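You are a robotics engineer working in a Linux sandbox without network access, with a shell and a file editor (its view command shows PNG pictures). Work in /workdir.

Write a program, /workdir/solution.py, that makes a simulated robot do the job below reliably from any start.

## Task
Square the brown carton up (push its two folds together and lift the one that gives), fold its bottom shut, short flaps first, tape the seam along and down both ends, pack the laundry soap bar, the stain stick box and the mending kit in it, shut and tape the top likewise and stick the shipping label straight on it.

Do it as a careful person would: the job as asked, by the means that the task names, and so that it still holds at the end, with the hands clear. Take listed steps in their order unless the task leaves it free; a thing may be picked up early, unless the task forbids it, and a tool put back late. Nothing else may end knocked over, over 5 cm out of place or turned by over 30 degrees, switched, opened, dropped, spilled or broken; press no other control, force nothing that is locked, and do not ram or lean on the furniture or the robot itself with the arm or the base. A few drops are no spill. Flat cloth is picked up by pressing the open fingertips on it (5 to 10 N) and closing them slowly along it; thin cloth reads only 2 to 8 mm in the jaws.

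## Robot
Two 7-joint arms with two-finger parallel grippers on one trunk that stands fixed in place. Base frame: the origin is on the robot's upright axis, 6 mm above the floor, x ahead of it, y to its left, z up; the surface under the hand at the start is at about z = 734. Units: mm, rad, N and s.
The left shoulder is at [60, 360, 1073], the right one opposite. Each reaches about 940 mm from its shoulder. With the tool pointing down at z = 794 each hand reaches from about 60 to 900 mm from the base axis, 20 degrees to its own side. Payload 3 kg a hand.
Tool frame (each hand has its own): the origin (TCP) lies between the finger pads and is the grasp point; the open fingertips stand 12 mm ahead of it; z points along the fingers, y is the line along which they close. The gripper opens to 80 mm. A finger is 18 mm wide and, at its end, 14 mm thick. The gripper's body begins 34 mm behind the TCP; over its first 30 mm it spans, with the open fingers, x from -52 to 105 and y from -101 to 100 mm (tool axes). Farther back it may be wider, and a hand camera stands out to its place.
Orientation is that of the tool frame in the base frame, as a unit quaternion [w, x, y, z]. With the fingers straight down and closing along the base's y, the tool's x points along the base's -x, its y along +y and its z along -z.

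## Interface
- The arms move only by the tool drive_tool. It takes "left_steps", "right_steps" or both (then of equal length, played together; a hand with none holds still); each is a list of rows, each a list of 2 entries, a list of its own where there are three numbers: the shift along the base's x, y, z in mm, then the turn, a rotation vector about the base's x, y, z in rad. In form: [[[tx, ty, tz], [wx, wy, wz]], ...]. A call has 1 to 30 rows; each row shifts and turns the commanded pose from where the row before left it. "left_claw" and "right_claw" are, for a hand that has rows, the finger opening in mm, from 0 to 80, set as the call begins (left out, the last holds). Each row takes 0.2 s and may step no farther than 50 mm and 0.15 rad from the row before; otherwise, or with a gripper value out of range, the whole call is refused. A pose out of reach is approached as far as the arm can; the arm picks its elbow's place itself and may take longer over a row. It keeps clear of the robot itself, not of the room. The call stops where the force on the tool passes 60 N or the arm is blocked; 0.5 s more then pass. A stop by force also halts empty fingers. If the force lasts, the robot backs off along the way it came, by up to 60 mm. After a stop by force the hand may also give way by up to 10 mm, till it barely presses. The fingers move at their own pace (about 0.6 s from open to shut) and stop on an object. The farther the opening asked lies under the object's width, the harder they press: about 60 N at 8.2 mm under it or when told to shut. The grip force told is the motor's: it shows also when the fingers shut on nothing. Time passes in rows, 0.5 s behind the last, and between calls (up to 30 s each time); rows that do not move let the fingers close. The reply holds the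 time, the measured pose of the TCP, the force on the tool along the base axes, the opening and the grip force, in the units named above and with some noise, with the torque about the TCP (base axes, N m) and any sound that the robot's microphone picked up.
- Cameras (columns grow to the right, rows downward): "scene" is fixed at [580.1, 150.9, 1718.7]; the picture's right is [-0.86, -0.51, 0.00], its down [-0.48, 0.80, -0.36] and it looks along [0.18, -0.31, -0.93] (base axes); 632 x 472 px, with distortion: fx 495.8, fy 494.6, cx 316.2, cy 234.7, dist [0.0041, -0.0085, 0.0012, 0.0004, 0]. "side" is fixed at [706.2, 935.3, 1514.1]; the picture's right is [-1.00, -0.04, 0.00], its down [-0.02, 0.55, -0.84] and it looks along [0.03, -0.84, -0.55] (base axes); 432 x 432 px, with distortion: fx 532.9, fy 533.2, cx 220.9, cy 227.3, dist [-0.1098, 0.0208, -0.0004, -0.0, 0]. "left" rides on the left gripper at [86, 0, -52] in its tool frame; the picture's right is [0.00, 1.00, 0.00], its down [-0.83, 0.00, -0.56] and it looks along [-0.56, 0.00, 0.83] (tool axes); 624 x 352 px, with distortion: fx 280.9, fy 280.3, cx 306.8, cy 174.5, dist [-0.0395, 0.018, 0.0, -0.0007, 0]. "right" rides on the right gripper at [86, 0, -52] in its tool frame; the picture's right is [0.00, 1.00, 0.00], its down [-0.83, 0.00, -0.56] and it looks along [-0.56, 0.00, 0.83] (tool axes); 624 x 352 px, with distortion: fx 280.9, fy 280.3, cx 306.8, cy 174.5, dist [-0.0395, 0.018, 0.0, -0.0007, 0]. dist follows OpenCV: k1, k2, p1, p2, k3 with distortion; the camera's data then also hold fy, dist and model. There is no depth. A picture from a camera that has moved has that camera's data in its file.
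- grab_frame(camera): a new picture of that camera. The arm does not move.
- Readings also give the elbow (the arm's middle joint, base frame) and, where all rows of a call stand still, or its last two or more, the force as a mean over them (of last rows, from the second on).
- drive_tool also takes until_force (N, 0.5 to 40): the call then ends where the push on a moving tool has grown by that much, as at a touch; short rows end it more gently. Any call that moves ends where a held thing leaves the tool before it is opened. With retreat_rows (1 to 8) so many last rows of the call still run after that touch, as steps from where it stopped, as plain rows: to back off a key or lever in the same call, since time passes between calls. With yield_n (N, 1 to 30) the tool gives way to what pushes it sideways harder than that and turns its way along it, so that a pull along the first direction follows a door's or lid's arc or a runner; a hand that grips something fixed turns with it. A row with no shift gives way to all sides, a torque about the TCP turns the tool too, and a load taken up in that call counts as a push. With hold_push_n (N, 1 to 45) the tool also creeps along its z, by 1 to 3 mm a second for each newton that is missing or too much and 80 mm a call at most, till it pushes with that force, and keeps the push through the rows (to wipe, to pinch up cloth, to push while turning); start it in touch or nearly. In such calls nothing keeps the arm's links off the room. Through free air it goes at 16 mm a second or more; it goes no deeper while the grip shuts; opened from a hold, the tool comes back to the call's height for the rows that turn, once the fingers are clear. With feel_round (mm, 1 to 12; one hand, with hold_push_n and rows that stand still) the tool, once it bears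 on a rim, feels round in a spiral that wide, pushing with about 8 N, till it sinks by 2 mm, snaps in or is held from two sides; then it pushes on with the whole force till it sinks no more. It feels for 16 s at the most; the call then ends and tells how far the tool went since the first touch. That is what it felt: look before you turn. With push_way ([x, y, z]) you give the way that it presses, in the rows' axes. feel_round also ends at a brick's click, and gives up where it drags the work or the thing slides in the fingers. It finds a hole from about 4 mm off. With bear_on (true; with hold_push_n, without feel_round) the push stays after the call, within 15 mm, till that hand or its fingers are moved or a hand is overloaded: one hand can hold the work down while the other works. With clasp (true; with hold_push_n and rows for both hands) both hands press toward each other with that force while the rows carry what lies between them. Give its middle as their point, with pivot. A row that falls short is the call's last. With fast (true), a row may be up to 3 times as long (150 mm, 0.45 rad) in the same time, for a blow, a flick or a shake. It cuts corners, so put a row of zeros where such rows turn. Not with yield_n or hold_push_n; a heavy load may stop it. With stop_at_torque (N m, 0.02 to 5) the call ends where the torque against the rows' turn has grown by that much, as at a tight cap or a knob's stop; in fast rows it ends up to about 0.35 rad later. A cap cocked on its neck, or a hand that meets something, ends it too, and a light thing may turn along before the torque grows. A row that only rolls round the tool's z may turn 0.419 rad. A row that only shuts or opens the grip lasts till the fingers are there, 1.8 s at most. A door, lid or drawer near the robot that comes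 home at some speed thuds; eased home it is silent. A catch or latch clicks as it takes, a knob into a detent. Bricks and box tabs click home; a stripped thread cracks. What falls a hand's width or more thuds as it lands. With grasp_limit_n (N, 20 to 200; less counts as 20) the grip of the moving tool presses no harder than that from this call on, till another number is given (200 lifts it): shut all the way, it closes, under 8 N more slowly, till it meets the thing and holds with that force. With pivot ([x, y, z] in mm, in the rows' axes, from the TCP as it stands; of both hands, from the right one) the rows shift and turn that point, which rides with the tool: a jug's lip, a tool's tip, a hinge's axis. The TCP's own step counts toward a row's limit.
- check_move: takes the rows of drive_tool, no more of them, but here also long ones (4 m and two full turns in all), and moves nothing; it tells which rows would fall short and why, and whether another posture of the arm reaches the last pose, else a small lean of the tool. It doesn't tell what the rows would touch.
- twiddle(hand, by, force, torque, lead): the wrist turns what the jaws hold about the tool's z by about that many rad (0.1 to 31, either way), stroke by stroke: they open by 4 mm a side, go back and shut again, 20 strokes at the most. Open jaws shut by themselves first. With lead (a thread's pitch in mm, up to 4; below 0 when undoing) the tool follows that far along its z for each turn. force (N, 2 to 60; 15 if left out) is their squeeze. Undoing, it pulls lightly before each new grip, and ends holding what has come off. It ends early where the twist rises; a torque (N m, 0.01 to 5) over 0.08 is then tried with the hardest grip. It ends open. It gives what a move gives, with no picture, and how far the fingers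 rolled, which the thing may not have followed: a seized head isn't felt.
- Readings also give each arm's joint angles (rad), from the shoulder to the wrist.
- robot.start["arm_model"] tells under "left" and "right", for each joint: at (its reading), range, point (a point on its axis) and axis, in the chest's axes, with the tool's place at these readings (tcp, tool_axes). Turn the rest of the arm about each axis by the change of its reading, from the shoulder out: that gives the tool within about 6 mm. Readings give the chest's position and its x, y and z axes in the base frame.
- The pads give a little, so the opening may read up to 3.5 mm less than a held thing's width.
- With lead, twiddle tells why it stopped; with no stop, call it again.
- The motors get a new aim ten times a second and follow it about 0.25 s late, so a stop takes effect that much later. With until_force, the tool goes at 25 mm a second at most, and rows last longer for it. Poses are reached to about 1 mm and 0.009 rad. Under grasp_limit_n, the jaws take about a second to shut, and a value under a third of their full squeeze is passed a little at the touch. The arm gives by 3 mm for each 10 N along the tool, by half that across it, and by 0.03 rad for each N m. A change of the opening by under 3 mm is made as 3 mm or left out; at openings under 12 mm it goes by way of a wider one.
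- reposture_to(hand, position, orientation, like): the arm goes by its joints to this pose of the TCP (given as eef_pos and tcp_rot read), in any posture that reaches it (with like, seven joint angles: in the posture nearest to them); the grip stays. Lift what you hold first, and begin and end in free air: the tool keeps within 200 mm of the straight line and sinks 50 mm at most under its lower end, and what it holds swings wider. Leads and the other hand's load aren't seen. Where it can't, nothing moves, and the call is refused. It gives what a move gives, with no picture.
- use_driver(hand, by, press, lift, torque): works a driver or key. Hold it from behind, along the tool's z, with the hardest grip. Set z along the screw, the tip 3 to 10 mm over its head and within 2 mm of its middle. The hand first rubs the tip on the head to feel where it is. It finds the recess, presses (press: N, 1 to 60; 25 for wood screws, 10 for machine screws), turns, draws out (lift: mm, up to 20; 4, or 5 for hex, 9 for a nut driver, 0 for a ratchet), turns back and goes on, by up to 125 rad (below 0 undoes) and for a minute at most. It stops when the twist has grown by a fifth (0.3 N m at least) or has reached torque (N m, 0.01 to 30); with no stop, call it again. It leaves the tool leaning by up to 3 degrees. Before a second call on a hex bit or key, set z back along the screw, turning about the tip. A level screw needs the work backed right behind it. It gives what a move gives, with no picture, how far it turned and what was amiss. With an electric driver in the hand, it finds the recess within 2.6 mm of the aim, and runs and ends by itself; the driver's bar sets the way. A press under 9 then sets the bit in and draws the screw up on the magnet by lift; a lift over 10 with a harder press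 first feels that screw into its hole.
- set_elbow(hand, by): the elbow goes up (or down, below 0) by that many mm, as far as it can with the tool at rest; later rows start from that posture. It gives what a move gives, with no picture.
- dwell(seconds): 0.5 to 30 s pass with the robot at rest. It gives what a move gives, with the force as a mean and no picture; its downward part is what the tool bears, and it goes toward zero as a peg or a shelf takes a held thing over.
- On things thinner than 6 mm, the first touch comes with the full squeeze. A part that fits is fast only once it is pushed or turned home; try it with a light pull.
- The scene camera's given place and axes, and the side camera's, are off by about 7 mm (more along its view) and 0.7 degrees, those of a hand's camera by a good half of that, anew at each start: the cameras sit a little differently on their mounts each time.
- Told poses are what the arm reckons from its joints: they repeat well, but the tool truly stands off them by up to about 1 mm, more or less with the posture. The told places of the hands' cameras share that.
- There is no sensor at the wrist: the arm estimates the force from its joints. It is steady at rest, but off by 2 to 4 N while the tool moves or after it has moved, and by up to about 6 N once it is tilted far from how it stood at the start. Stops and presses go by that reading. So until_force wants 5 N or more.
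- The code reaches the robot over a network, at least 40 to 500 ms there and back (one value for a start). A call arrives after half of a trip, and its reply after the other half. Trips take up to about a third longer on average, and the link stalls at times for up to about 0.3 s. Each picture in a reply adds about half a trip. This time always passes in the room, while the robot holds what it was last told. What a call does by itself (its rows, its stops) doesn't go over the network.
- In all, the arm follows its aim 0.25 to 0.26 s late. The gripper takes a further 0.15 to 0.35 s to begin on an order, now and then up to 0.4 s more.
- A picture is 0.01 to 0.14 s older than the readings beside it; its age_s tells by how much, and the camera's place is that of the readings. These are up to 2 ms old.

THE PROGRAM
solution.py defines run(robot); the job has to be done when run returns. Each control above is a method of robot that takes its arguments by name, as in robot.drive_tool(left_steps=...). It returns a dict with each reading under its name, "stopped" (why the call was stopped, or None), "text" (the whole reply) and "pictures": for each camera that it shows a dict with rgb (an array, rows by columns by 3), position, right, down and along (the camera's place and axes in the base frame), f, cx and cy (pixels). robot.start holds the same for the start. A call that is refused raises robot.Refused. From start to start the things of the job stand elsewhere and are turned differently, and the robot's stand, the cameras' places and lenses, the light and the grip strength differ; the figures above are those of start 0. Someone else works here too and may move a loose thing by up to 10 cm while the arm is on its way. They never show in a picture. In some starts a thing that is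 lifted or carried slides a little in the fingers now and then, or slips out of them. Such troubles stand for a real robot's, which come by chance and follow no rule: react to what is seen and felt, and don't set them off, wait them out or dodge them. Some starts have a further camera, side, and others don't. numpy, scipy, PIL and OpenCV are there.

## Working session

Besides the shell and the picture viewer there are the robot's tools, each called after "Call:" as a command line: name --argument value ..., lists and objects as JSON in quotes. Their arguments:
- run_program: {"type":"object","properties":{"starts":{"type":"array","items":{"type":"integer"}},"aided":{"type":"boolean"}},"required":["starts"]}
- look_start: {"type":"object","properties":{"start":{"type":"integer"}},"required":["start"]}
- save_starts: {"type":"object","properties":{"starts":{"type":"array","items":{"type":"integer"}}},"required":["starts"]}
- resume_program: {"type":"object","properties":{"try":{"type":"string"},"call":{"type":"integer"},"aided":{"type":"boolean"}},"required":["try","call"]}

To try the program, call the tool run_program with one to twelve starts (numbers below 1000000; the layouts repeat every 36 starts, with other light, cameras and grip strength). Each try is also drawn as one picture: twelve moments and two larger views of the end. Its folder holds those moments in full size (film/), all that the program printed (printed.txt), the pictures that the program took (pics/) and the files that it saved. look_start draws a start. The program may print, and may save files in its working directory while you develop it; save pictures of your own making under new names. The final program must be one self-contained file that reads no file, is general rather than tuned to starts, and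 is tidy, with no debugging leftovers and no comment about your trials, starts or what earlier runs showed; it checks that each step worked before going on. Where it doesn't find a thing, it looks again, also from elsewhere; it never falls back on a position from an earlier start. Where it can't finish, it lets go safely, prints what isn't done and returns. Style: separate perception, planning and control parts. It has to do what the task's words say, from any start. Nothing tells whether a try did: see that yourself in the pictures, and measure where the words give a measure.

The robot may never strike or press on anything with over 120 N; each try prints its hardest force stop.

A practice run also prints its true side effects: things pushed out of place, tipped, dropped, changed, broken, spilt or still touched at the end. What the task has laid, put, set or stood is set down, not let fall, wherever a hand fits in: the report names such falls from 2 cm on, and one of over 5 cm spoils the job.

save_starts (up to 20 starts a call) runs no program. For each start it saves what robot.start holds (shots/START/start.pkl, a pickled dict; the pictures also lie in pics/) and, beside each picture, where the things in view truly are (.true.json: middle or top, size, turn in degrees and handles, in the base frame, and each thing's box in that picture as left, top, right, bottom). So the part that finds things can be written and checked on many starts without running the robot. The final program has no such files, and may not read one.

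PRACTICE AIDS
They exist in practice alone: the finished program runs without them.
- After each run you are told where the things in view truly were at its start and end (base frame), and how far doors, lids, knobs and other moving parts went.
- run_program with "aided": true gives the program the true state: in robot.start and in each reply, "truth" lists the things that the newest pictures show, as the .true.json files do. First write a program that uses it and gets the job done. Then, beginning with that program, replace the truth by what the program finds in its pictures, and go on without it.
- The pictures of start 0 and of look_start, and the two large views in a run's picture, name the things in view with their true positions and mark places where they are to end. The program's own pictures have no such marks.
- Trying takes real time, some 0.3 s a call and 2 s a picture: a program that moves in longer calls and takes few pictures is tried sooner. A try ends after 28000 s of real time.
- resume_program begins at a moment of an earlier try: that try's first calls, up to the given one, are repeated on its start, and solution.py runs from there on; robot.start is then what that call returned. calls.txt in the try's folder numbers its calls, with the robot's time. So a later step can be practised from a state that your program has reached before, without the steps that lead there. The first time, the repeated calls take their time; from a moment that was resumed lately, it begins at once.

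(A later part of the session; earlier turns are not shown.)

```bash
cd /workdir && sed -n 222,290p src/10_vision.py && grep -n "class Eyes" src/30_control.py && sed -n '/^class Eyes/,$p' src/30_control.py && cat tools/gf.py tools/st.py dev/drop.py
```

```text
    for reach in reaches:
        matches, total = [], 0
        for view in views:
            weights, spots, normals, stuffs = silhouette(model(values), view)
            total += len(spots)
            if len(spots):
                edges, found = find_edges(view, spots, normals, stuffs, reach)
                matches.append((view, weights[found], edges[found], normals[found]))

        def misfit(scaled):
            corners = np.vstack([part.corners for part in model(prior + scaled * spreads)])
            gaps = [np.sum((view.project(w @ corners) - e) * n, 1) for view, w, e, n in matches]
            return np.concatenate([scaled] + [np.sign(gap) * np.sqrt(np.log1p(gap ** 2)) for gap in gaps])

        solved = least_squares(misfit, (values - prior) / spreads, max_nfev=25)
        values = prior + solved.x * spreads
    close = int(np.sum(np.abs(solved.fun[len(values):]) < 1.2))
    return Fit(values, close / max(total, 1), close)


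def placed(parts, values, table):
    pose = flat(values[0], values[1], table, values[2])
    return [part.moved(pose) for part in parts]


def good_parts(name):
    length, width, height = GOODS[name]
    return [Part(name, block((-length / 2, length / 2), (-width / 2, width / 2), (0, height)))]


def flat_carton_parts():
    def panel(half, left, right):
        return Part("card",
                    np.array([(x, y, z + dz) for x in (-half, half) for y, z in (left, right) for dz in (-2, 2)]))

    return [panel(HALF_TUBE, (118, 2), (-118, 2)), panel(HALF_TUBE - 4, (-122, 2), (-288, 8)),
            panel(HALF_TUBE - 4, (118, 6), (-48, 12)), panel(HALF_TUBE, (-52, 12), (-288, 12)),
            panel(50.5, (LEFT_FOLD, 6), (-50, 12)), panel(50.5, (-50, 12), (RIGHT_FOLD, 12))]


def tube_parts(angle):
    """The opened carton lying on a long wall, its end walls raised to that angle."""
    top = vec(0, -170 * np.cos(angle), 8 + 170 * np.sin(angle))
    long_walls = block((-HALF_TUBE, HALF_TUBE), (-120, 120), [0])
    end_walls = block((4 - HALF_TUBE, HALF_TUBE - 4), (-HALF_LONG, HALF_LONG), [2])
    return [Part("card", np.r_[long_walls, long_walls + top, end_walls, end_walls + top - 4 * Z])]


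def standing_parts(height, skew, long_flaps=(), short_flaps=()):
    """The standing carton up to the height of its shut top, and its raised flaps (angles inward)."""
    shapes = [block((-HALF_LONG, HALF_LONG), (-HALF_WIDE, HALF_WIDE), (0, height - 4))]
    for side, angle in zip((1, -1), long_flaps):
        shapes.append(Pose((0, side * 87, height - 2), turn(X * side * angle))(block((-119, 119), (-2, 2), (0, FLAP))))
    for side, angle in zip((1, -1), short_flaps):
        shapes.append(Pose((side * 122, 0, height - 6), turn(-Y * side * angle))(block((-2, 2), (-83, 83), (0, FLAP))))
    return [Part("card", corners + skew * corners[:, 1:2] * X) for corners in shapes]


GUN_HANDLE = Part("blue", block((-153, -22), (-28, -8), (13, 45)))
GUN_ROLL = Part("roll", drum(*GUN_HUB[:2], 53.5, (5, 53)))
GUN_CORE = Part("blue", drum(*GUN_HUB[:2], 37, [GUN_HUB[2]]), True)
GUN_PARTS = [GUN_HANDLE, GUN_ROLL, GUN_CORE]
# What shows of the gun beside the plate on its underside.
GUN_UNDERSIDE = [Part("blue", block((-153, -42), (-28, -8), (13, 45))),
                 Part("roll", GUN_ROLL.corners[GUN_ROLL.corners[:, 1] > 19]),
                 Part("blue", GUN_CORE.corners[GUN_CORE.corners[:, 1] > 19][::-1] - 50 * Z, True)]
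LABEL_PART = Part("label", block((-LABEL_LONG / 2, LABEL_LONG / 2), (-LABEL_WIDE / 2, LABEL_WIDE / 2), [0]))
FEEDER_PARTS = [Part("label", LABEL_PART.corners + Z * FEEDER_HEIGHT),
                Part("feeder", block((-33, 85), (-60, 60), (0, FEEDER_HEIGHT)))]
260:class Eyes:
class Eyes:
    """Keeps the scene up to date from the hands' cameras."""

    def __init__(self, robot, arms):
        self.robot, self.arms, self.planner, self.scene = robot, arms, arms.planner, arms.scene
        self.mounts = {hand: np.zeros(6) for hand in HANDS}
        self.chromas = {hand: [] for hand in HANDS}
        self.doubts = []

    def snap(self, hand):
        picture = self.robot.grab_frame(camera=hand)["pictures"][hand]
        chroma, chromas = table_chroma(picture["rgb"]), self.chromas[hand]
        if chroma is not None and len(chromas) < len(SURVEY):
            chromas.append(chroma)
        return View(picture, self.mounts[hand], self.arms.gap(hand), np.mean(chromas or [TABLE_CHROMA], 0))

    def look(self, target, azimuths, pitch, distance):
        """Views of the target; azimuths gives each looking hand's ways of looking, best first. Shut jaws stay shut."""
        obstacles = self.arms.obstacles([*azimuths, *self.arms.idle()])
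        strokes = [self.planner.viewpoint(hand, target, ways, pitch, distance, obstacles)
                   for hand, ways in azimuths.items()]
        strokes = [stroke if self.arms.gap(stroke.hand) > 3 else stroke._replace(gap=0) for stroke in strokes if stroke]
        if strokes:
            self.arms.travel(*strokes)
        return [self.snap(stroke.hand) for stroke in strokes]

    def survey(self):
        """Finds the table and the things on it, and learns how the cameras sit on their mounts."""
        scene, views = self.scene, []
        for x, spread, yaw, tilt in SURVEY:
            rotations = {hand: turn(-Z * SIDE[hand] * rad(yaw)) @ turn(Y * rad(tilt)) @ DOWN for hand in HANDS}
            middle = scene.poses[CARTON].p[1] - 70 if CARTON in scene.poses else -150
            places = {hand: (x, middle + SIDE[hand] * spread, scene.table + 300) for hand in HANDS}
            self.arms.travel(*[Stroke(hand, [Pose(places[hand], rotations[hand])]) for hand in HANDS])
            views += map(self.snap, HANDS)
            if CARTON not in scene.poses:
                found = [find_flat_carton([view], scene.table) for view in views[-2:]]
                scene.poses.update((CARTON, pose) for pose in found if pose)
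        if CARTON not in scene.poses:
            raise Failure("the carton was not found")
        self._take_stock(views, 12)
        scene.table = self._touch_table(views)
        self._take_stock(views, .3)
        for name in (GUN, LABEL, *GOODS):
            if name not in scene.poses:
                self.seek(name)

    def _take_stock(self, views, height_doubt):
        scene, mounts = self.scene, list(self.mounts.values())
        scene.poses[CARTON] = calibrate(views, mounts, scene.poses[CARTON], scene.table, height_doubt)
        scene.table = scene.poses[CARTON].p[2]
        scene.top = find_table_top(views, scene.table)
        if scene.top is None:
            raise Failure("the table was not found")
        for name in (BOARD, GUN, LABEL, *GOODS):
            found = (find_board(views, scene.table) if name == BOARD
                     else find(name, views, scene.table, scene.in_the_open))
            if found:
                scene.poses[name] = found

    def _touch_table(self, views):
        plan = self.planner.table_touch(lambda points: ground_map(views, "table", points).min() > .6)
        if plan is None:
            raise Failure("no bare spot of the table is in reach")
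        hand = plan.strokes[0].hand
        self.arms.travel(plan.strokes[0], above=35)
        self.arms.shift([hand], -22 * Z, step=6, rest=1)
        if not self.arms.shift([hand], -35 * Z, step=2.5, until_force=6):
            raise Failure("the table was not felt")
        height = self.arms.pose(hand).p[2] - FINGERTIP
        self.arms.shift([hand], 60 * Z, step=20)
        return height

    def _new_doubt(self, pose, view):
        """Notes that a thing did not show at its pose; tells whether a closer look has yet to settle that."""
        new = not any(rows_between(old, pose, 4, .05) < 1 and rows_between(eye, view.camera, 20, .2) < 1
                      for old, eye in self.doubts)
        self.doubts.append((pose, view.camera))
        return new

    def update(self, views, *names):
        """Takes the things' places from the views; tells whether any has moved or had to be sought."""
        changed = False
        for name in names:
            known = self.scene.poses[name]
            if not in_sight(name, known, views):
                continue
            found = track(name, known, views) or find(name, views, self.scene.table, self.scene.in_the_open)
            if found:
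                self._place(name, found)
                changed |= rows_between(self.scene.poses[name], known, 7, .12) > 1
            elif self._new_doubt(known, views[0]):
                self.seek(name)
                changed = True
        return changed

    def _place(self, name, pose):
        """Notes a thing's pose; a good, which looks alike from both ends, is taken to point as it did."""
        reverse = name in GOODS and (pose.R @ self.scene.poses.get(name, pose).R.T)[0, 0] < 0
        self.scene.poses[name] = Pose(pose.p, turn(Z * np.pi * reverse) @ pose.R)

    def lies_between_fingers(self, hand, name, pose):
        view = self.snap(hand)
        seen, fill = close_up(name, pose, view, lifted=False)
        return (fill > .3 and rows_between(seen, pose, 8, .1) < 1) or not self._new_doubt(pose, view)

    def hangs_well(self, hand, name, pose):
        seen, fill = close_up(name, pose, self.snap(hand), lifted=True)
        return fill < .5 or rows_between(seen, pose, 22, .5) < 1

    def seek(self, name):
        """Looks for a thing from place after place; one that may have fallen is then looked at from more sides."""
        scene, hand = self.scene, "right" if name in (GUN, CARTON) else "left"
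        middle = scene.poses[name].p if name in scene.poses else scene.poses[CARTON].p + Y * SIDE[hand] * 300
        level = scene.table + (70 if name == GUN else 10)
        if self.arms.gap(hand) <= 3:
            self.arms.jaws(hand, 20)
        for shift, azimuth, pitch, distance in SEARCH:
            views = self.look(vec(*middle[:2] + shift, level), {hand: (azimuth, azimuth / 2, 0)}, pitch, distance)
            found = (find_fallen if name in FALLEN else find)(name, views, scene.table, scene.in_the_open)
            if found and name in FALLEN:
                target = views[0].on_level(views[0].project(found(PARTS[name][0].corners)).mean(0), level)
                for side in (1, -1):
                    views += self.look(target, {hand: side * vec(60, 40, 80, 20)}, 56, 350)
                found = find_fallen(name, views, scene.table, scene.in_the_open)
            if found:
                return self._place(name, found)
        raise Missing(f"the {name} was not found")

    def round_carton(self, height, hands=HANDS):
        """A view of the carton from each hand's side."""
        return self.look(self.scene.poses[CARTON].p + Z * height,
                         {hand: -SIDE[hand] * vec(50, 35, 65) for hand in hands}, 48, 430)

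    def measure_standing(self, height, long_flaps=(), short_flaps=(), hands=HANDS):
        """Updates the standing carton's place from new views; the flaps' angles are as expected."""
        for _ in range(2):
            views = self.round_carton(height / 2 + 30, hands)
            found = fit_standing(views, self.scene.poses[CARTON], height, long_flaps, short_flaps)
            if found:
                top = height + FLAP * cos(min(found.long_flaps, default=90))
                self.scene.set_carton(found.pose, (2 * HALF_LONG, 2 * HALF_WIDE, top))
                return found, views
        raise Failure("the carton does not stand as it should")

    def laid_label(self):
        return laid_label(self.measure_standing(SHUT_HEIGHT)[1], self.scene.poses[CARTON])

    def taped(self, height):
        """Whether tape shows all along the seam and down both ends."""
        views = self.measure_standing(height)[1]
        carton = self.scene.poses[CARTON]
        for end in (-1, 1):
            azimuths = np.degrees(carton.yaw) + 90 * (1 + end) - end * vec(0, 20, 40)
            views += self.look(carton(end * HALF_LONG, 0, height - 25), {"right": azimuths}, 56, 210)
        return min(tape_cover(views, carton, height)) > .8
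"""regression of find_fallen(GUN) on single views with truth"""
from rv import *
import re,time
from multiprocessing import Pool
cases=[]
for r in sorted(glob.glob('/workdir/runs/*/log.txt')):
    run=r.split('/')[-2]
    if int(run[:3])<80: continue
    L=open(r).read().split('\n'); k=0; mine=[]
    for i,l in enumerate(L):
        m=re.match(r'\[(\d+)\] snap<look PIC right.*tape:',l)
        if m and any('find_fallen tape' in x for x in L[i+1:i+6]): mine.append((run,int(m[1])))
    cases+=mine[:10] if run>='112' else mine[:3]
def one(c):
    try: v=view(*c)
    except Exception as e: return None
    t=v.T['blue tape gun']; t0=time.time()
    g=find_fallen(GUN,[v],v.st['table'],lambda p:p[0]<1150 and p[0]>300)
    if g is None: return c,'none',t.get('tilt',0),time.time()-t0
    d=np.linalg.norm(g(0,0,29)-t['centre']); tilt=np.degrees(np.arccos(g.R[2,2].clip(-1,1)))
    return c,'ok' if d<25 and abs(tilt-t.get('tilt',0))<20 and abs(wrap(np.degrees(g.yaw)-t['yaw'],360))<15 else f'wrong{d:.0f}',t.get('tilt',0),time.time()-t0
if __name__=='__main__':
    R=[r for r in Pool(2).map(one,cases) if r]
    print(len(R),'ok',sum(r[1]=='ok' for r in R),'none',sum(r[1]=='none' for r in R),'t',np.mean([r[3] for r in R]))
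    print(' '.join(f"{r[0][0][:3]}_{r[0][0][9:]}:{r[0][1]}={r[1]}/t{r[2]:.0f}" for r in R if r[1]!='ok'))
"""planner on a saved state: sc,P=load('052_start0', 'state1' or 'v123')"""
import sys,pickle,glob,os; sys.path[:0]=['/workdir/tools']
for f in ('00_head','10_vision','20_poses','25_plan'): exec(open(f'/workdir/src/{f}.py').read())
np.set_printoptions(precision=2,suppress=True,linewidth=170)
WHY=int(os.environ.get('WHY',0)); exec(open('/workdir/dev/why.py').read())
def load(r,name):
    r=sorted(glob.glob(f'/workdir/runs/{r}')+glob.glob(f'/workdir/runs/{r}*'))[0]
    d=pickle.load(open(f'{r}/{name}.pkl','rb')); d=d.get('state',d)
    s0=pickle.load(open(sorted(glob.glob(f'{r}/state*.pkl'))[0],'rb'))
    P=lambda p: None if p is None else Pose(p[0],np.array(p[1]))
    sc=Scene(); sc.table=d['table']; sc.top=np.float32(d['top']); sc.poses={n:P(p) for n,p in d['poses'].items()}; sc.shapes[CARTON]=[tuple(map(np.array,b)) for b in d['shape']]
    pl=Planner(dict(s0['start'],**{'chest position':[0,-.1,1073.1],'chest axes':np.eye(3).tolist()}),sc); pl.aim={h:P(p) for h,p in d['aim'].items()}
    return sc,pl
ps=lambda p:f'{p.p[0]:.0f},{p.p[1]:.0f},{np.degrees(p.yaw):.0f}'

_rt=Job.run_tape
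def _drop(self,height,hold):
    Job.run_tape=_rt
    arms,top=self.arms,self.carton+Z*height
    rng=np.random.default_rng(int(self.scene.table*1000))
    arms.shift(["right"], 90 * Z, step=20); arms.swing_elbow("right")
    arms.travel(self.planner.tape_stroke(self.carton, height, hold), without=[GUN], twist=.11, open_jaws=False)
    way=[top@gun_at(*s)@hold for s in TAPE_APPROACH]; part=rng.uniform(0,.95)
    arms.go("right",*way[:int(part*3)+1],along(way,part),step=25)
    print('DROP',part); arms.jaws("right",40); arms.jaws("right",0)
Job.run_tape=_drop
```

```bash
cd /workdir && sed -n 1,300p src/25_plan.py
```

```text
# ----------------------------------------------------------------------------
# Planning II: reach, clearance, and the choice of places and grips
# ----------------------------------------------------------------------------

NO_LOAD = np.zeros((0, 4))

# Poses that a hand (or, with no hand, a thing) goes through; load holds balls (x, y, z, radius) that go along.
Stroke = namedtuple("Stroke", "hand poses gap load", defaults=(80, NO_LOAD))
Plan = namedtuple("Plan", "option strokes")

HAND_BALLS = np.array(
    [(0, y, -59, 22) for y in range(-80, 81, 20)] + [(0, y, -80, 30) for y in range(-72, 73, 36)]
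    + [(x, y, -47, 10) for x in (-10, 10) for y in (-91, 91)]
    + [(-40, y, z, 13) for y in (-6, 6) for z in (-58, -72)]
    + [(95, 0, -69, 19), (60, 0, -82, 12), (-50, -50, -130, 18)]
    + [(0, 0, z, 44) for z in (-140, -175, -210, -240)], float)
GUN_BALLS = vec((39, 9, 29, 58), (100, -35, 29, 32), (135, -42, 29, 32), (-135, -18, 29, 22))
HANGING_GUN_BALLS = vec((0, 0, 160, 100), (0, 0, 230, 100))
LABEL_BALLS = vec((-20, 0, 45, 25), (20, 0, 45, 25), (-20, 0, 90, 30), (20, 0, 90, 30))


def finger_balls(gap):
    return np.array([(0, side * (gap / 2 + out), z, radius) for side in (1, -1)
                     for out, z, radius in ((7, 4, 9), (8, -9, 9.5), (12, -25, 13))])


def carried(balls, pose):
    return np.c_[pose(balls[:, :3]), balls[:, 3]]


def edge_balls(size, bottom):
    """Points along the edges of a box whose middle lies over the origin."""
    corners = block(*[(-side / 2, side / 2) for side in size[:2]], (bottom, bottom + size[2]))
    points = np.vstack([np.linspace(a, b, int(np.linalg.norm(b - a) / 25) + 2)
                        for a, b in itertools.combinations(corners, 2) if np.count_nonzero(a - b) == 1])
    return np.c_[points, np.full(len(points), 3.)]


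class Box(namedtuple("Box", "pose low high rounding", defaults=(0,))):
    def distance(self, points):
        def outside(beyond):
            return np.linalg.norm(np.maximum(beyond, 0), axis=-1) + np.minimum(beyond.max(-1), 0)

        local = self.pose.local(points)
        beyond = np.maximum(self.low - local, local - self.high)
        return outside(np.stack([outside(beyond[..., :2]) - self.rounding, beyond[..., 2]], -1))


class Scene:
    """What is known of the table and the things on it."""

    def __init__(self):
        self.table = 740.
        self.top = None
        self.poses = {}
        self.shapes = {name: [(size * (-.5, -.5, 0), size * (.5, .5, 1))] for name, size in GOODS.items()}
        self.shapes[CARTON] = [((-HALF_TUBE, RIGHT_FOLD, 0), (HALF_TUBE, LEFT_FOLD, 14))]
        self.shapes[GUN] = [((-153, -30, 0), (0, -6, 47)), (GUN_HUB * (1, 1, 0), GUN_HUB, 54),
                            ((50, -63, 0), (154, -18, 58))]
        self.shapes[LABEL] = [((-33, -60, 0), (85, 60, FEEDER_HEIGHT)), ((-65, -40, 70), (0, 40, 77))]

    def set_carton(self, pose, size):
        self.poses[CARTON] = pose
        self.shapes[CARTON] = [(np.multiply(size, (-.5, -.5, 0)), np.multiply(size, (.5, .5, 1)))]

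    def obstacles(self, *without):
        boxes = [Box(pose, *shape) for name, pose in self.poses.items() if name not in without + (BOARD,)
                 for shape in self.shapes[name]]
        if BOARD in self.poses:
            boxes.append(Box(self.poses[BOARD] @ Pose(0 * X, turn(Y * rad(23))), (0, -240, -50), (150, 240, 310)))
        return boxes

    def in_the_open(self, point):
        """Whether a point lies over the table, and not at or behind the board."""
        x, y, _ = self.poses[BOARD].local(point) if BOARD in self.poses else -X
        return self.overhang(Pose(point), (0, 0)) < 40 and (x < 0 or abs(y) > 300)

    def overhang(self, pose, size):
        """How far a corner of that footprint reaches over the table's edge; below 0 where none does."""
        corners = pose(block((-size[0] / 2, size[0] / 2), (-size[1] / 2, size[1] / 2), [0]))
        return -min(cv2.pointPolygonTest(self.top, (x, y), True) for x, y, _ in corners)


class Arm:
    """The kinematics of one arm, for many postures at once."""

    EASY = vec(.2, -.1, .1, 2.2, 0, 1, 0)

    def __init__(self, start, hand):
        model, chest = start["arm_model"][hand], Pose(start["chest position"], np.array(start["chest axes"]).T)
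        self.zero = np.array(model["at"])
        self.low, self.high = np.array(model["range"]).T
        self.points, self.axes = chest(model["point"]), np.array([chest.R @ unit(axis) for axis in model["axis"]])
        self.tool = chest @ Pose(model["tcp"], np.array(model["tool_axes"]).T)
        self.crosses = np.array([np.cross(np.eye(3), axis) for axis in self.axes])

    def forward(self, joints):
        """The tool's places and rotations, and a point on each joint's axis with that axis."""
        rotation, shift = np.tile(np.eye(3), (len(joints), 1, 1)), np.zeros((len(joints), 3))
        points, ways = np.empty((2, len(joints), 7, 3))
        for k, cross in enumerate(self.crosses):
            points[:, k], ways[:, k] = rotation @ self.points[k] + shift, rotation @ self.axes[k]
            angle = (joints[:, k] - self.zero[k])[:, None, None]
            rotation = rotation @ (np.eye(3) + np.sin(angle) * cross + (1 - np.cos(angle)) * (cross @ cross))
            shift = points[:, k] - rotation @ self.points[k]
        return rotation @ self.tool.p + shift, rotation @ self.tool.R, points, ways

    def solve(self, places, rotations, joints, rounds):
        """Postures for the poses, found from the given ones, and their slack; the last joint is left free."""
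        middle, half = (self.low + self.high) / 2, (self.high - self.low) / 2
        for left in range(rounds, -1, -1):
            tool, rotation, points, ways = self.forward(joints)
            miss = np.c_[(places - tool) / 300, rotvec(rotations @ rotation.transpose(0, 2, 1))]
            if not left:
                break
            rates = np.concatenate([np.cross(ways, tool[:, None] - points) / 300, ways], 2)
            jacobian = rates.transpose(0, 2, 1)
            ease = (.4 * ((joints - middle) / half) ** 7 * (1, 1, 1, 1, 1, 1, 0)
                    + .03 * (joints - self.EASY) * (1, 1, 1, 0, 0, 0, 0))
            ease = -ease[..., None] * (left > 4)
            pull = np.linalg.solve(jacobian @ rates + 2e-3 * np.eye(6), miss[..., None] - jacobian @ ease)
            step = (ease + rates @ pull)[..., 0]
            joints = joints + step / np.maximum(1, np.abs(step).max(1, keepdims=True) / .35)
            joints[:, :6] = np.clip(joints[:, :6], self.low[:6], self.high[:6])
        slack = np.minimum(joints - self.low - (0, 0, 0, .5, 0, 0, 0), self.high - joints)[:, :6].min(1)
        return joints, np.where(300 * np.linalg.norm(miss, axis=1) < 3, slack, -1)

    def roll_to(self, rotations, joints):
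        """The postures with their last joint turned as near to the rotations as it can bring them."""
        _, rotation, _, ways = self.forward(joints)
        rest = Rotation.from_matrix(rotations @ rotation.transpose(0, 2, 1)).as_quat()
        return joints + np.outer(wrap(2 * np.arctan2(np.sum(rest[:, :3] * ways[:, 6], 1), rest[:, 3])), np.eye(7)[6])

    def follow(self, places, rotations):
        """Postures along each of several ways, and the least slack to a joint's limit on each."""
        postures, slack = self._follow_from(self.EASY, places, rotations)
        for twist in (1.5, -1.5):
            tight = np.flatnonzero(slack < .15)
            if len(tight):
                others, gained = self._follow_from(self.EASY + twist * np.eye(7)[4], places[tight], rotations[tight])
                better = gained > slack[tight] + .1
                postures[tight[better]], slack[tight[better]] = others[better], gained[better]
        return postures, slack

    def _follow_from(self, seed, places, rotations):
        joints, postures, slacks = np.tile(seed, (len(places), 1)), [], []
        for k in range(places.shape[1]):
            rolled = self.roll_to(rotations[:, k], joints)
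            joints, slack = self.solve(places[:, k], rotations[:, k], rolled, 14 if k else 30)
            postures.append(joints)
            slacks.append(slack)
        postures = np.stack(postures, 1)
        roll = postures[:, :, 6]
        off_middle = (roll.min(1) + roll.max(1) - self.low[6] - self.high[6]) / 2
        roll += (wrap(off_middle) - off_middle)[:, None]
        return postures, np.min(slacks + [roll.min(1) - self.low[6], self.high[6] - roll.max(1)], 0)

    def wrist_balls(self, joints):
        """The middles of balls, 56 mm in radius, that fill the wrist and the forearm."""
        _, _, points, ways = self.forward(joints.reshape(-1, 7))
        wrist = [points[:, 4] + off * ways[:, 5] for off in (30, -15, -55, -90)]
        forearm = [points[:, 4] + part * (points[:, 3] - points[:, 4]) for part in (.25, .5, .75, 1)]
        return np.stack(wrist + forearm, 1).reshape(*joints.shape[:-1], -1, 3)

    def swung(self, joints, angle):
        """The postures, and their slack, with the elbow swung out till the third joint is at that angle."""
        places, rotations, _, _ = self.forward(joints)
        for _ in range(10):
            swing = np.outer(np.clip(angle - joints[:, 2], -.3, .3), np.eye(7)[2])
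            joints, slack = self.solve(places, rotations, joints + swing, 3)
        return joints, slack

    def bulges(self, joints):
        """The middles and radii of balls round the parts that may meet the other arm: elbow, wrist and fingers."""
        tool, _, points, ways = self.forward(joints.reshape(-1, 7))
        balls = ([(points[:, 3] + off * ways[:, 3], 55) for off in (-60, 0, 60)]
                 + [(points[:, 4] - off * ways[:, 5], 50) for off in (0, 80)]
                 + [(tool + part * (points[:, 6] - tool), radius) for part, radius in ((0, 13), (1.6, 44), (2.4, 44))])
        middles, radii = zip(*balls)
        return np.stack(middles, 1).reshape(*joints.shape[:-1], -1, 3), np.array(radii)


def stacked(ways):
    return np.array([[pose.p for pose in way] for way in ways]), np.array([[pose.R for pose in way] for way in ways])


def slants(*leans):
    """The slants of a hand that points down: none, and each of the leans toward all sides."""
    return [0 * X] + [np.tan(rad(lean)) * vec(cos(way), sin(way), 0) for lean in leans for way in range(0, 360, 45)]


def shortfall(value, wanted):
    """A cost that grows as a value falls short of what is wanted, without bound below 0."""
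    return np.where(value > 0, 3 * np.maximum(1 - value / wanted, 0) ** 2, np.inf)


class Planner:
    """Chooses, among the ways of doing a step, one within reach and clear of the other things."""

    SHEET, SHEET_MIDDLE = vec(2 * HALF_TUBE, LEFT_FOLD - RIGHT_FOLD, 10), Pose(Y * (LEFT_FOLD + RIGHT_FOLD) / 2)
    TUBE = vec(2 * HALF_TUBE, 2 * HALF_LONG, 2 * HALF_WIDE)
    STANDING = vec(2 * HALF_LONG, 2 * HALF_WIDE, OPEN_HEIGHT)

    def __init__(self, start, scene):
        self.arms = {hand: Arm(start, hand) for hand in HANDS}
        self.scene = scene

    def _room(self, centres, radii, obstacles, floor=True):
        gaps = [box.distance(centres) for box in obstacles]
        gaps.append(centres[..., 2] - self.scene.table + (20 if floor else 1e3))
        return (np.min(gaps, 0) - radii).min(-1)

    def _hand_room(self, stroke, places, rotations, obstacles, floor=True):
        """The clearance of a hand and its load at each of the poses."""
        def centres(balls):
            return places[..., None, :] + balls[:, :3] @ np.swapaxes(rotations, -1, -2)

        if stroke.hand is None:
            return self._room(centres(stroke.load), stroke.load[:, 3], obstacles, floor=False)
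        light = np.r_[finger_balls(stroke.gap), stroke.load]
        return np.minimum(self._room(centres(light), light[:, 3], obstacles, floor=False),
                          self._room(centres(HAND_BALLS), HAND_BALLS[:, 3], obstacles, floor))

    def _arm_cost(self, strokes, obstacles):
        costs = np.zeros(len(strokes))
        for hand, arm in self.arms.items():
            own = [k for k, stroke in enumerate(strokes) if stroke.hand == hand]
            if own:
                postures, slack = arm.follow(*stacked([strokes[k].poses for k in own]))
                room = self._room(arm.wrist_balls(postures), 62, obstacles).min(1)
                costs[own] = shortfall(slack - .03, .4) + shortfall(room, 25)
        return costs

    def choose(self, options, strokes_of, obstacles, cost_of=lambda option: 0, room=20, least=0):
        """The option that costs least, counting tight clearance and tight reach, as a plan; or None."""
        options = list(options)
        costs = np.array([cost_of(option) for option in options], float)
        plans = {k: strokes_of(options[k]) for k in np.flatnonzero(np.isfinite(costs))}

        def charge(batch, cost_of_strokes):
            for number in range(len(plans[batch[0]])):
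                batch = [k for k in batch if np.isfinite(costs[k])]
                if batch:
                    costs[batch] += cost_of_strokes([plans[k][number] for k in batch])

        def hand_cost(strokes):
            ways = stacked([stroke.poses for stroke in strokes])
            return shortfall(self._hand_room(strokes[0], *ways, obstacles).min(1) - least, room)

        if plans:
            charge(list(plans), hand_cost)
        order, done, best = np.argsort(costs), 0, np.inf
        while done < len(order) and costs[order[done]] < best - .3:
            charge(order[done:done + 150], lambda strokes: self._arm_cost(strokes, obstacles))
            done += 150
            best = costs[order[:done]].min()
        if not np.isfinite(best):
            return None
        winner = order[np.argmin(costs[order[:done]])]
        return Plan(options[winner], plans[winner])

    def _body_room(self, stroke, postures, obstacles):
        """The clearance of the hand, its load and the arm in each of the postures."""
        arm = self.arms[stroke.hand]
        places, rotations, _, _ = arm.forward(postures)
        low = np.r_[[(0, 0, 0, FINGERTIP)], stroke.load]
        heights = places[:, 2:] + rotations[:, 2] @ low[:, :3].T - low[:, 3] - self.scene.table
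        return np.min([self._hand_room(stroke, places, rotations, obstacles), heights.min(1),
                       self._room(arm.wrist_balls(postures), 56, obstacles)], 0)

    def route(self, stroke, start, joints, obstacles):
        """A way up, across and down to the stroke's first pose, and the posture wanted before going down.

        The way across is lifted to clear the things, and bent toward the shoulder to stay within reach.
        """
        arm, goal = self.arms[stroke.hand], stroke.poses[0]
        wanted = arm.follow(*stacked([stroke.poses]))[0][0, 0]
        parts = np.r_[0, 0, np.linspace(0, 1, 13), 1, 1]
        seeds = joints + np.outer(parts, wanted - joints)
        rotations = arm.forward(seeds)[1]
        rotations[:3], rotations[-3:] = start.R, goal.R
        lifts, bends = np.array(list(itertools.product(range(0, 401, 25), (0, 60, 140))), float).T
        line = start.p + np.outer(parts, goal.p - start.p)
        inward = np.outer(np.sqrt(4 * parts * (1 - parts)), unit((arm.points[1] - line.mean(0)) * (1, 1, 0)))
        places = line + bends[:, None, None] * inward
        places[:, 2:-2, 2] = np.maximum(places[:, 2:-2, 2], min(start.p[2], goal.p[2]) + lifts[:, None])
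        places[:, [1, -2]] = (places[:, [0, -1]] + places[:, [2, -3]]) / 2
        postures, slack = arm.solve(places.reshape(-1, 3), np.tile(rotations, (len(lifts), 1, 1)),
                                    np.tile(seeds, (len(lifts), 1)), 20)
        room = self._body_room(stroke, postures, obstacles).reshape(len(lifts), -1)
        postures, slack = postures.reshape(len(lifts), -1, 7), slack.reshape(len(lifts), -1)
        sweep = np.linalg.norm((goal.p - start.p)[:2]) + 100 * np.linalg.norm(rotvec(goal.R @ start.R.T))
        needed = np.minimum(30, np.minimum(room[0, 0] + .3 * sweep * parts, room[0, -1] + .3 * sweep * (1 - parts)))
        cost = (lifts + bends) / 400 + np.maximum(needed - room, 0).max(1) / 15 + np.maximum(-room, 0).max(1)
        best = np.argmin(cost + 3 * (slack < 0).sum(1) + .3 * (slack < .1).sum(1))
        return [Pose(p, R) for p, R in zip(places[best, 2:-2], rotations[2:-2])], postures[best, -3]

    def can_swing(self, stroke, joints, wanted, obstacles):
```

```bash
cd /workdir && sed -n 425,520p src/25_plan.py; echo ....; sed -n 664,735p src/25_plan.py; sed -n 88,160p src/20_poses.py; grep -n "SEARCH" -A3 src/20_poses.py src/30_control.py | head -12
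```

```text
    def standing_up(self):
        """How the tube is clasped by its end walls and where it is stood, bottom up."""
        tube = self.scene.poses[CARTON]

        def strokes_of(option):
            return (self._tumble_strokes(tube, option[0], self.TUBE, *option[1:])
                    + self._short_flap_strokes(option[0] @ flat(0, 0, 0, np.pi / 2), OPEN_HEIGHT))

        goals = self._places((-10, 0, 15, 30), (80, 80), 40) + [tube]
        return self.choose([(goal, *grip) for goal in goals for grip in self.TUBE_GRIPS], strokes_of,
                           self.scene.obstacles(CARTON),
                           lambda o: self._place_cost(o[0], self.TUBE[::-1]) + abs(o[0].yaw))

    FLIP_CONTACTS = (vec(-35, 0, 55), vec(-40, 0, 40))

    def flipping(self, half, way=None):
        """One of the two quarter turns, clasped by the long walls, that turn the carton over."""
        start, size = self.scene.poses[CARTON], self.STANDING[::-1] if half else self.STANDING
        goals = self._places((-10, 0, 10), (60, 30)) + [start]
        options = [(goal, sense, self.FLIP_CONTACTS[half] * (sense, 1, 1), roll - 45 * sense)
                   for goal in goals for sense in ([way] if way else (1, -1)) for roll in (-45, -20, 0)]
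        return self.choose(options, lambda o: self._tumble_strokes(start, o[0], size, *o[1:]),
                           self.scene.obstacles(CARTON), lambda o: self._place_cost(o[0], size[::-1]))

    def tape_stroke(self, carton, height, hold):
        way = TAPE_APPROACH + TAPE_UP[-1:] + TAPE_ALONG + TAPE_ROUND[-1:] + TAPE_DOWN[-1:] + TAPE_LEAVE
        poses = [(carton + Z * height) @ gun_at(*station) @ hold for station in way]
        return Stroke("right", poses, 22, carried(GUN_BALLS, hold.inverse()))

    def gun_grip(self):
        """How the gun is held; the plan's option is the hand's pose in the gun's frame."""
        gun = self.scene.poses[GUN]
        holds = {holding_gun(back, lean): abs(lean - 15) / 10
                 for back, lean in ((0, 0), (0, 8), (0, 15), (22, 22), (26, 32))}
        return self.choose(holds, lambda hold: [Stroke("right", [gun @ hold + Z * up for up in (90, 0, 150)], 56)],
                           self.scene.obstacles(GUN), holds.get)

    def _gun_places(self, yaws):
        return [flat(x, y, self.scene.table, rad(yaw))
                for x in range(540, 721, 45) for y in range(-640, -399, 40) for yaw in yaws]

    def _gun_pinch(self):
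        gun = self.scene.poses[GUN]
        spots = (GUN_HUB + 36 * gun.R[2], GUN_ROLLER, GUN_GRASP - 50 * X)
        holds = {pinching_gun(gun, spot, lean, side): rank / 4 + abs(lean) / 60
                 for rank, spot in enumerate(spots) for lean in range(-60, 61, 15) for side in (1, -1)}
        return self.choose(holds, lambda hold: [Stroke("right", [gun @ hold @ Pose(-Z * off) for off in (60, 30, 0)])],
                           self.scene.obstacles(), holds.get, room=5, least=3)

    def gun_righting(self):
        """How a gun that stands on an edge is pinched, slid into the open and tipped onto its plate."""
        gun, pinch = self.scene.poses[GUN], self._gun_pinch()

        def strokes_of(way):
            return [Stroke(None, way[2:], load=GUN_BALLS), Stroke("right", [way[-1] @ holding_gun(0, 8)], 56),
                    Stroke("right", [pose @ pinch.option for pose in way[:-1]])]

        def cost_of(way):
            overhang = max(self.scene.overhang(Pose(pose(ball[:3])), (0, 0)) for pose in way[5:] for ball in GUN_BALLS)
            return abs(way[-1].yaw) / 2 + shortfall(-overhang, 60)

        ways = [gun_tipping(gun, foot) for foot in self._gun_places(range(0, 360, 30))]
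        plan = pinch and self.choose(ways, strokes_of, self.scene.obstacles(GUN), cost_of, room=40, least=-15)
        return plan and Plan(plan.option[-1], [pinch.strokes[0], plan.strokes[-1]])

    def gun_flipping(self):
        """How and where a gun that lies plate up is turned over."""
        gun, places = self.scene.poses[GUN], self._gun_places((-40, 0, 40))

        def strokes_of(option):
            ways = gun_flip(gun, *option)
            return [Stroke(None, option[:1], load=GUN_BALLS), Stroke("right", ways[0][::2] + ways[1][::3], 56)]

        def cost_of(option):
            return abs(option[0].yaw) + abs(option[2]) / 30 + shortfall(-self.scene.overhang(option[0], (310, 130)), 40)

        options = [(place, facing, lean)
                   for place in places for facing in (1, -1) for lean in (0, 25, -25) if (facing, lean) != (1, -25)]
        return self.choose(options, strokes_of, self.scene.obstacles(GUN), cost_of, room=50)

    def gun_aside(self, strokes):
        """Where the gun can lie, within reach, without hindering the strokes."""
        gun, hold = self.scene.poses[GUN], self.gun_grip_apart()[0]
        places = [flat(*gun.p + (x, y, 0), yaw)
                  for x in range(-100, 41, 20) for y in range(-260, -19, 20) for yaw in (0, gun.yaw)]

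        def cost_of(place):
            return (np.linalg.norm(place.p - gun.p) / 200 + shortfall(self.room_left_by(GUN, place, strokes) - 10, 25)
                    + shortfall(-self.scene.overhang(place, (180, 120)), 20))

        return self.choose(places,
                           lambda place: [Stroke("right", [place @ hold], 56, carried(GUN_BALLS, hold.inverse()))],
                           self.scene.obstacles(GUN), cost_of)

    # The third joints' angles that keep the elbows out of the other arm's way during taping.
    ELBOWS = {"left": 1.2, "right": .15}
....

    def dragging_free(self, packer, name):
        """How a good that the packing hand cannot take is drawn to where it can."""
        return self._dragging(name, self.GRIPS[name][::2],
                              lambda pose, grip: [self._grip_stroke(packer, name, pose, *grip)],
                              lambda pose, grip: -grip[1] / 30)

    def dragging_gun(self):
        """How a gun that cannot be taken where it has fallen is drawn to where both ends of its handle can."""
        def strokes_there(gun, _):
            ends = [Pose(gun(GUN_GRASP + X * x), turn(Z * gun.yaw) @ DOWN) for x in (25, -120)]
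            return [Stroke("right", [end + shift for end in ends for shift in (25 * end.R[:, 1], -25 * end.R[:, 1])])]

        return self._dragging(GUN, [None], strokes_there, lambda gun, _: abs(gun.yaw) / 2)

    def dragging_aside(self, name, strokes):
        """How a good is drawn out of the way of the strokes."""
        return self._dragging(name, [None], lambda pose, _: [],
                              lambda pose, _: shortfall(self.room_left_by(name, pose, strokes) - 12, 10))

    def _dragging(self, name, variants, strokes_there, cost_there):
        """Gives the thing's goal and the force with which it is pressed down on its way there.

        A good is pushed from behind if that will do. Else the thing is pressed on and drawn: straight, else turned on
        its way; at last it may nudge the goods along.
        """
        pose = self.scene.poses[name]
        if name == GUN:
            size, outline = vec(200, 120, 56), GUN_BALLS - (0, 0, 0, 18)
            spots = vec((20, -5, 0), (20, -28, 0), (20, 35, 0), (80, -15, 0))
        else:
            size, outline, spots = GOODS[name], edge_balls(GOODS[name] * (1, 1, 0), 10), block((0, -24, 24), [0], [0])

        def strokes_of(option):
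            goal, variant = option
            way = [pose.toward(goal, part) for part in np.linspace(.2, 1, 5)]
            return [Stroke(None, way, load=outline)] + strokes_there(goal, variant)

        def cost_of(option):
            goal, variant = option
            return (np.linalg.norm(goal.p - pose.p) / 80 + cost_there(goal, variant)
                    + shortfall(-self.scene.overhang(goal, size), 15))

        def press_of(option):
            hand, yaw, slant, spot = option
            press = pose.inverse() @ pressing(vec(*pose(spot)[:2], self.scene.table + size[2]), yaw, slant)
            return [Stroke(hand, [pose.toward(plan.option[0], part) @ press for part in (0, .5, 1)], 14)]

        def press_cost(option):
            _, yaw, slant, spot = option
            return abs(yaw) / 300 + 1.3 * slant.any() + np.linalg.norm(spot - spots[0]) / 30

        def push_of(option):
            goal, variant, hand, *manner = option
            push, gap = pushing(GOODS[name], *manner)
            way = [pose @ push, goal @ push + PUSH_PLAY * unit(goal.p - pose.p)]
            return [Stroke(hand, way, gap)] + strokes_of((goal, variant))

        for ways in () if name == GUN else ((90, 270), (0, 180)):
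            manners = itertools.product(variants, HANDS, ways, (0, 180), (-8, 0, 12))
            pushes = [(pose @ Pose(length * vec(cos(way), sin(way), 0)), variant, hand, way, flip, lean)
                      for variant, hand, way, flip, lean in manners for length in range(30, 181, 30)]
            if plan := self.choose(pushes, push_of, self.scene.obstacles(name), lambda o: cost_of(o[:2]) + o[5] / 10,
                                   room=18, least=4):
                return Plan((plan.option[0], 0), plan.strokes[:1])
        places = [pose.p + length * vec(cos(way), sin(way), 0)
                  for length in range(30, 271, 30) for way in range(0, 360, 15)]
        presses = list(itertools.product(HANDS, range(-180, 180, 20), slants(13), spots))
        for without, turns in itertools.product(([name], [name, *GOODS]), ([0], [-.7, .7])):
            goals = [Pose(place, turn(Z * angle) @ pose.R) for place in places for angle in turns]
            obstacles = self.scene.obstacles(*without)
            plan = self.choose(itertools.product(goals, variants), strokes_of, obstacles, cost_of, room=18)


def steadying(hand, z, lean=14):
    """The open hand on the long flap of its own side, leaning out of the seam's way."""
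    side = SIDE[hand]
    return tip(vec(-20, side * 73, z - 2 + 9 * sin(lean)), vec(0, -side * sin(lean), -cos(lean)), side * Y)


def holding_gun(back, lean):
    return Pose(GUN_GRASP - back * X, axes(vec(sin(lean), 0, -cos(lean)), -X))


def twisted(hold, angle):
    return Pose(hold.p, turn(Z * rad(angle)) @ hold.R)


def swinging_gun(angle, facing, lean, side=1):
    """The fingers on the handle's end, raised by that angle about the gun's head; side is -1 with the plate up."""
    return Pose((155 - 293 * cos(angle), -18 * side, 293 * sin(angle)), axes(vec(sin(lean), 0, -cos(lean)), facing * X))


def gun_flip(gun, place, facing, lean):
    """The ways by which a gun lying plate up is raised till it hangs, and laid at the place on its other side."""
    raising_way = [flat(*gun.p[:2], place.p[2], gun.yaw) @ swinging_gun(angle, facing, lean, -1)
                   for angle in np.linspace(6, 66, 7)]
    laying_way = [place @ swinging_gun(angle, -facing, min(.6 * angle, 42)) for angle in np.linspace(90, 6.2, 9)]
    return raising_way + [raising_way[-1] + 85 * Z], [laying_way[0] + 60 * Z] + laying_way


def pinching_gun(gun, spot, lean, side):
    """The fingers on the sides of a gun that stands on an edge; the hand leans along the gun."""
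    ahead = turn(Z * rad(lean)) @ -gun.R[2]
    return Pose((*spot[:2], GUN_GRASP[2]), axes(ahead, side * np.cross(Z, ahead)))


def gun_tipping(gun, goal):
    """The poses of a gun that stands on an edge while its foot slides to the goal and turns, and it tips over."""
    foot = Pose((*gun(GUN_HUB * (1, 1, 0))[:2], goal.p[2]), axes(Z, np.cross(gun.R[:, 2], Z)))
    arrived = Pose(goal.p + 4 * Z, foot.R)
    way = [foot.toward(arrived, part) for part in np.linspace(0, 1, 6)]
    way += [arrived.toward(goal + 4 * Z, part) for part in (.25, .5, .75, 1)]
    way += [goal @ Pose(Z * up, turn(X * rad(angle))) for up, angle in ((4, 45), (0, 90))]
    return [pose @ foot.inverse() @ gun for pose in way]


def gun_at(x, z, tilt, y=0.):
    """The gun with its roller at that point, its handle tilted from upright toward the near end."""
    rotation = turn(-Y * rad(tilt)) @ np.c_[-Z, X, -Y]
    return Pose(vec(x, y, z) - rotation @ GUN_ROLLER, rotation)


# The roller's way: x, height over the shut top, the gun's tilt and, where it is off the seam, y.
# The approach lays the gun's side plate against the long wall, which undoes any sag of the gun in the fingers.
TAPE_APPROACH = [(80, -45, 0, -210), (80, -45, 0, -119), (153, -45, 0, -135), (150, -37, 0)]
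TAPE_TWISTS = (0, .7, 1.4, 2.1, 2.8, 3.6, 4.5, 6, 8, 10, 12, 15, 18, 22, 26, 30, 35)
TAPE_UP = [(136, -37, 0), (136, -3, 0)]
TAPE_OVER = [(136, 12, 0), (134, 30, 4), (116, 30, 10)]
TAPE_ON = [(115, 7, 10), (86, 7, 10)]
TAPE_ALONG = [(-100, 7, 12), (-120, 7, 30)]
TAPE_ROUND = [(-132, 7, 41), (-144, 12, 42), (-143, 1, 55), (-141, -6, 68)]
TAPE_DOWN = [(-134, -9, 68), (-131, -11, 68), (-131, -44, 68)]
TAPE_CUT = [(-130, -44, 41), (-129, -44, 37), (-126, -44, 35), (-122, -43, 33)]
TAPE_LEAVE = [(-160, -35, 38), (-165, -20, 20), (-165, -20, 20, -140), (-60, -20, 20, -210)]


def pinching_label(x, z, slope, swing):
    """The fingers on the faces of the label's sloping end, the hand swung aside in that end's plane."""
    return tip(vec(x, 0, z), vec(cos(slope), 0, -sin(slope)) * cos(swing) + Y * sin(swing), Y)


def peeling(swing):
    way = [(-85, 10), (-56, 4), (-37, 8.5), (-37, 18), (-42, 48), (-57, 98)]
    return [pinching_label(x - 6 * abs(sin(swing)), FEEDER_HEIGHT + z, 30, swing) for x, z in way]
src/20_poses.py:240:SEARCH = [((0, 0), 0, 70, 330), ((0, 0), -50, 60, 380), ((0, 0), 50, 60, 380), ((-150, 0), 0, 85, 420),
src/20_poses.py-241-          ((0, 200), 0, 70, 420), ((0, -200), 0, 70, 420), ((150, 0), -20, 60, 420)]
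src/20_poses.py-242-
src/20_poses.py-243-
--
src/30_control.py:377:        for shift, azimuth, pitch, distance in SEARCH:
src/30_control.py-378-            views = self.look(vec(*middle[:2] + shift, level), {hand: (azimuth, azimuth / 2, 0)}, pitch, distance)
src/30_control.py-379-            found = (find_fallen if name in FALLEN else find)(name, views, scene.table, scene.in_the_open)
src/30_control.py-380-            if found and name in FALLEN:
```

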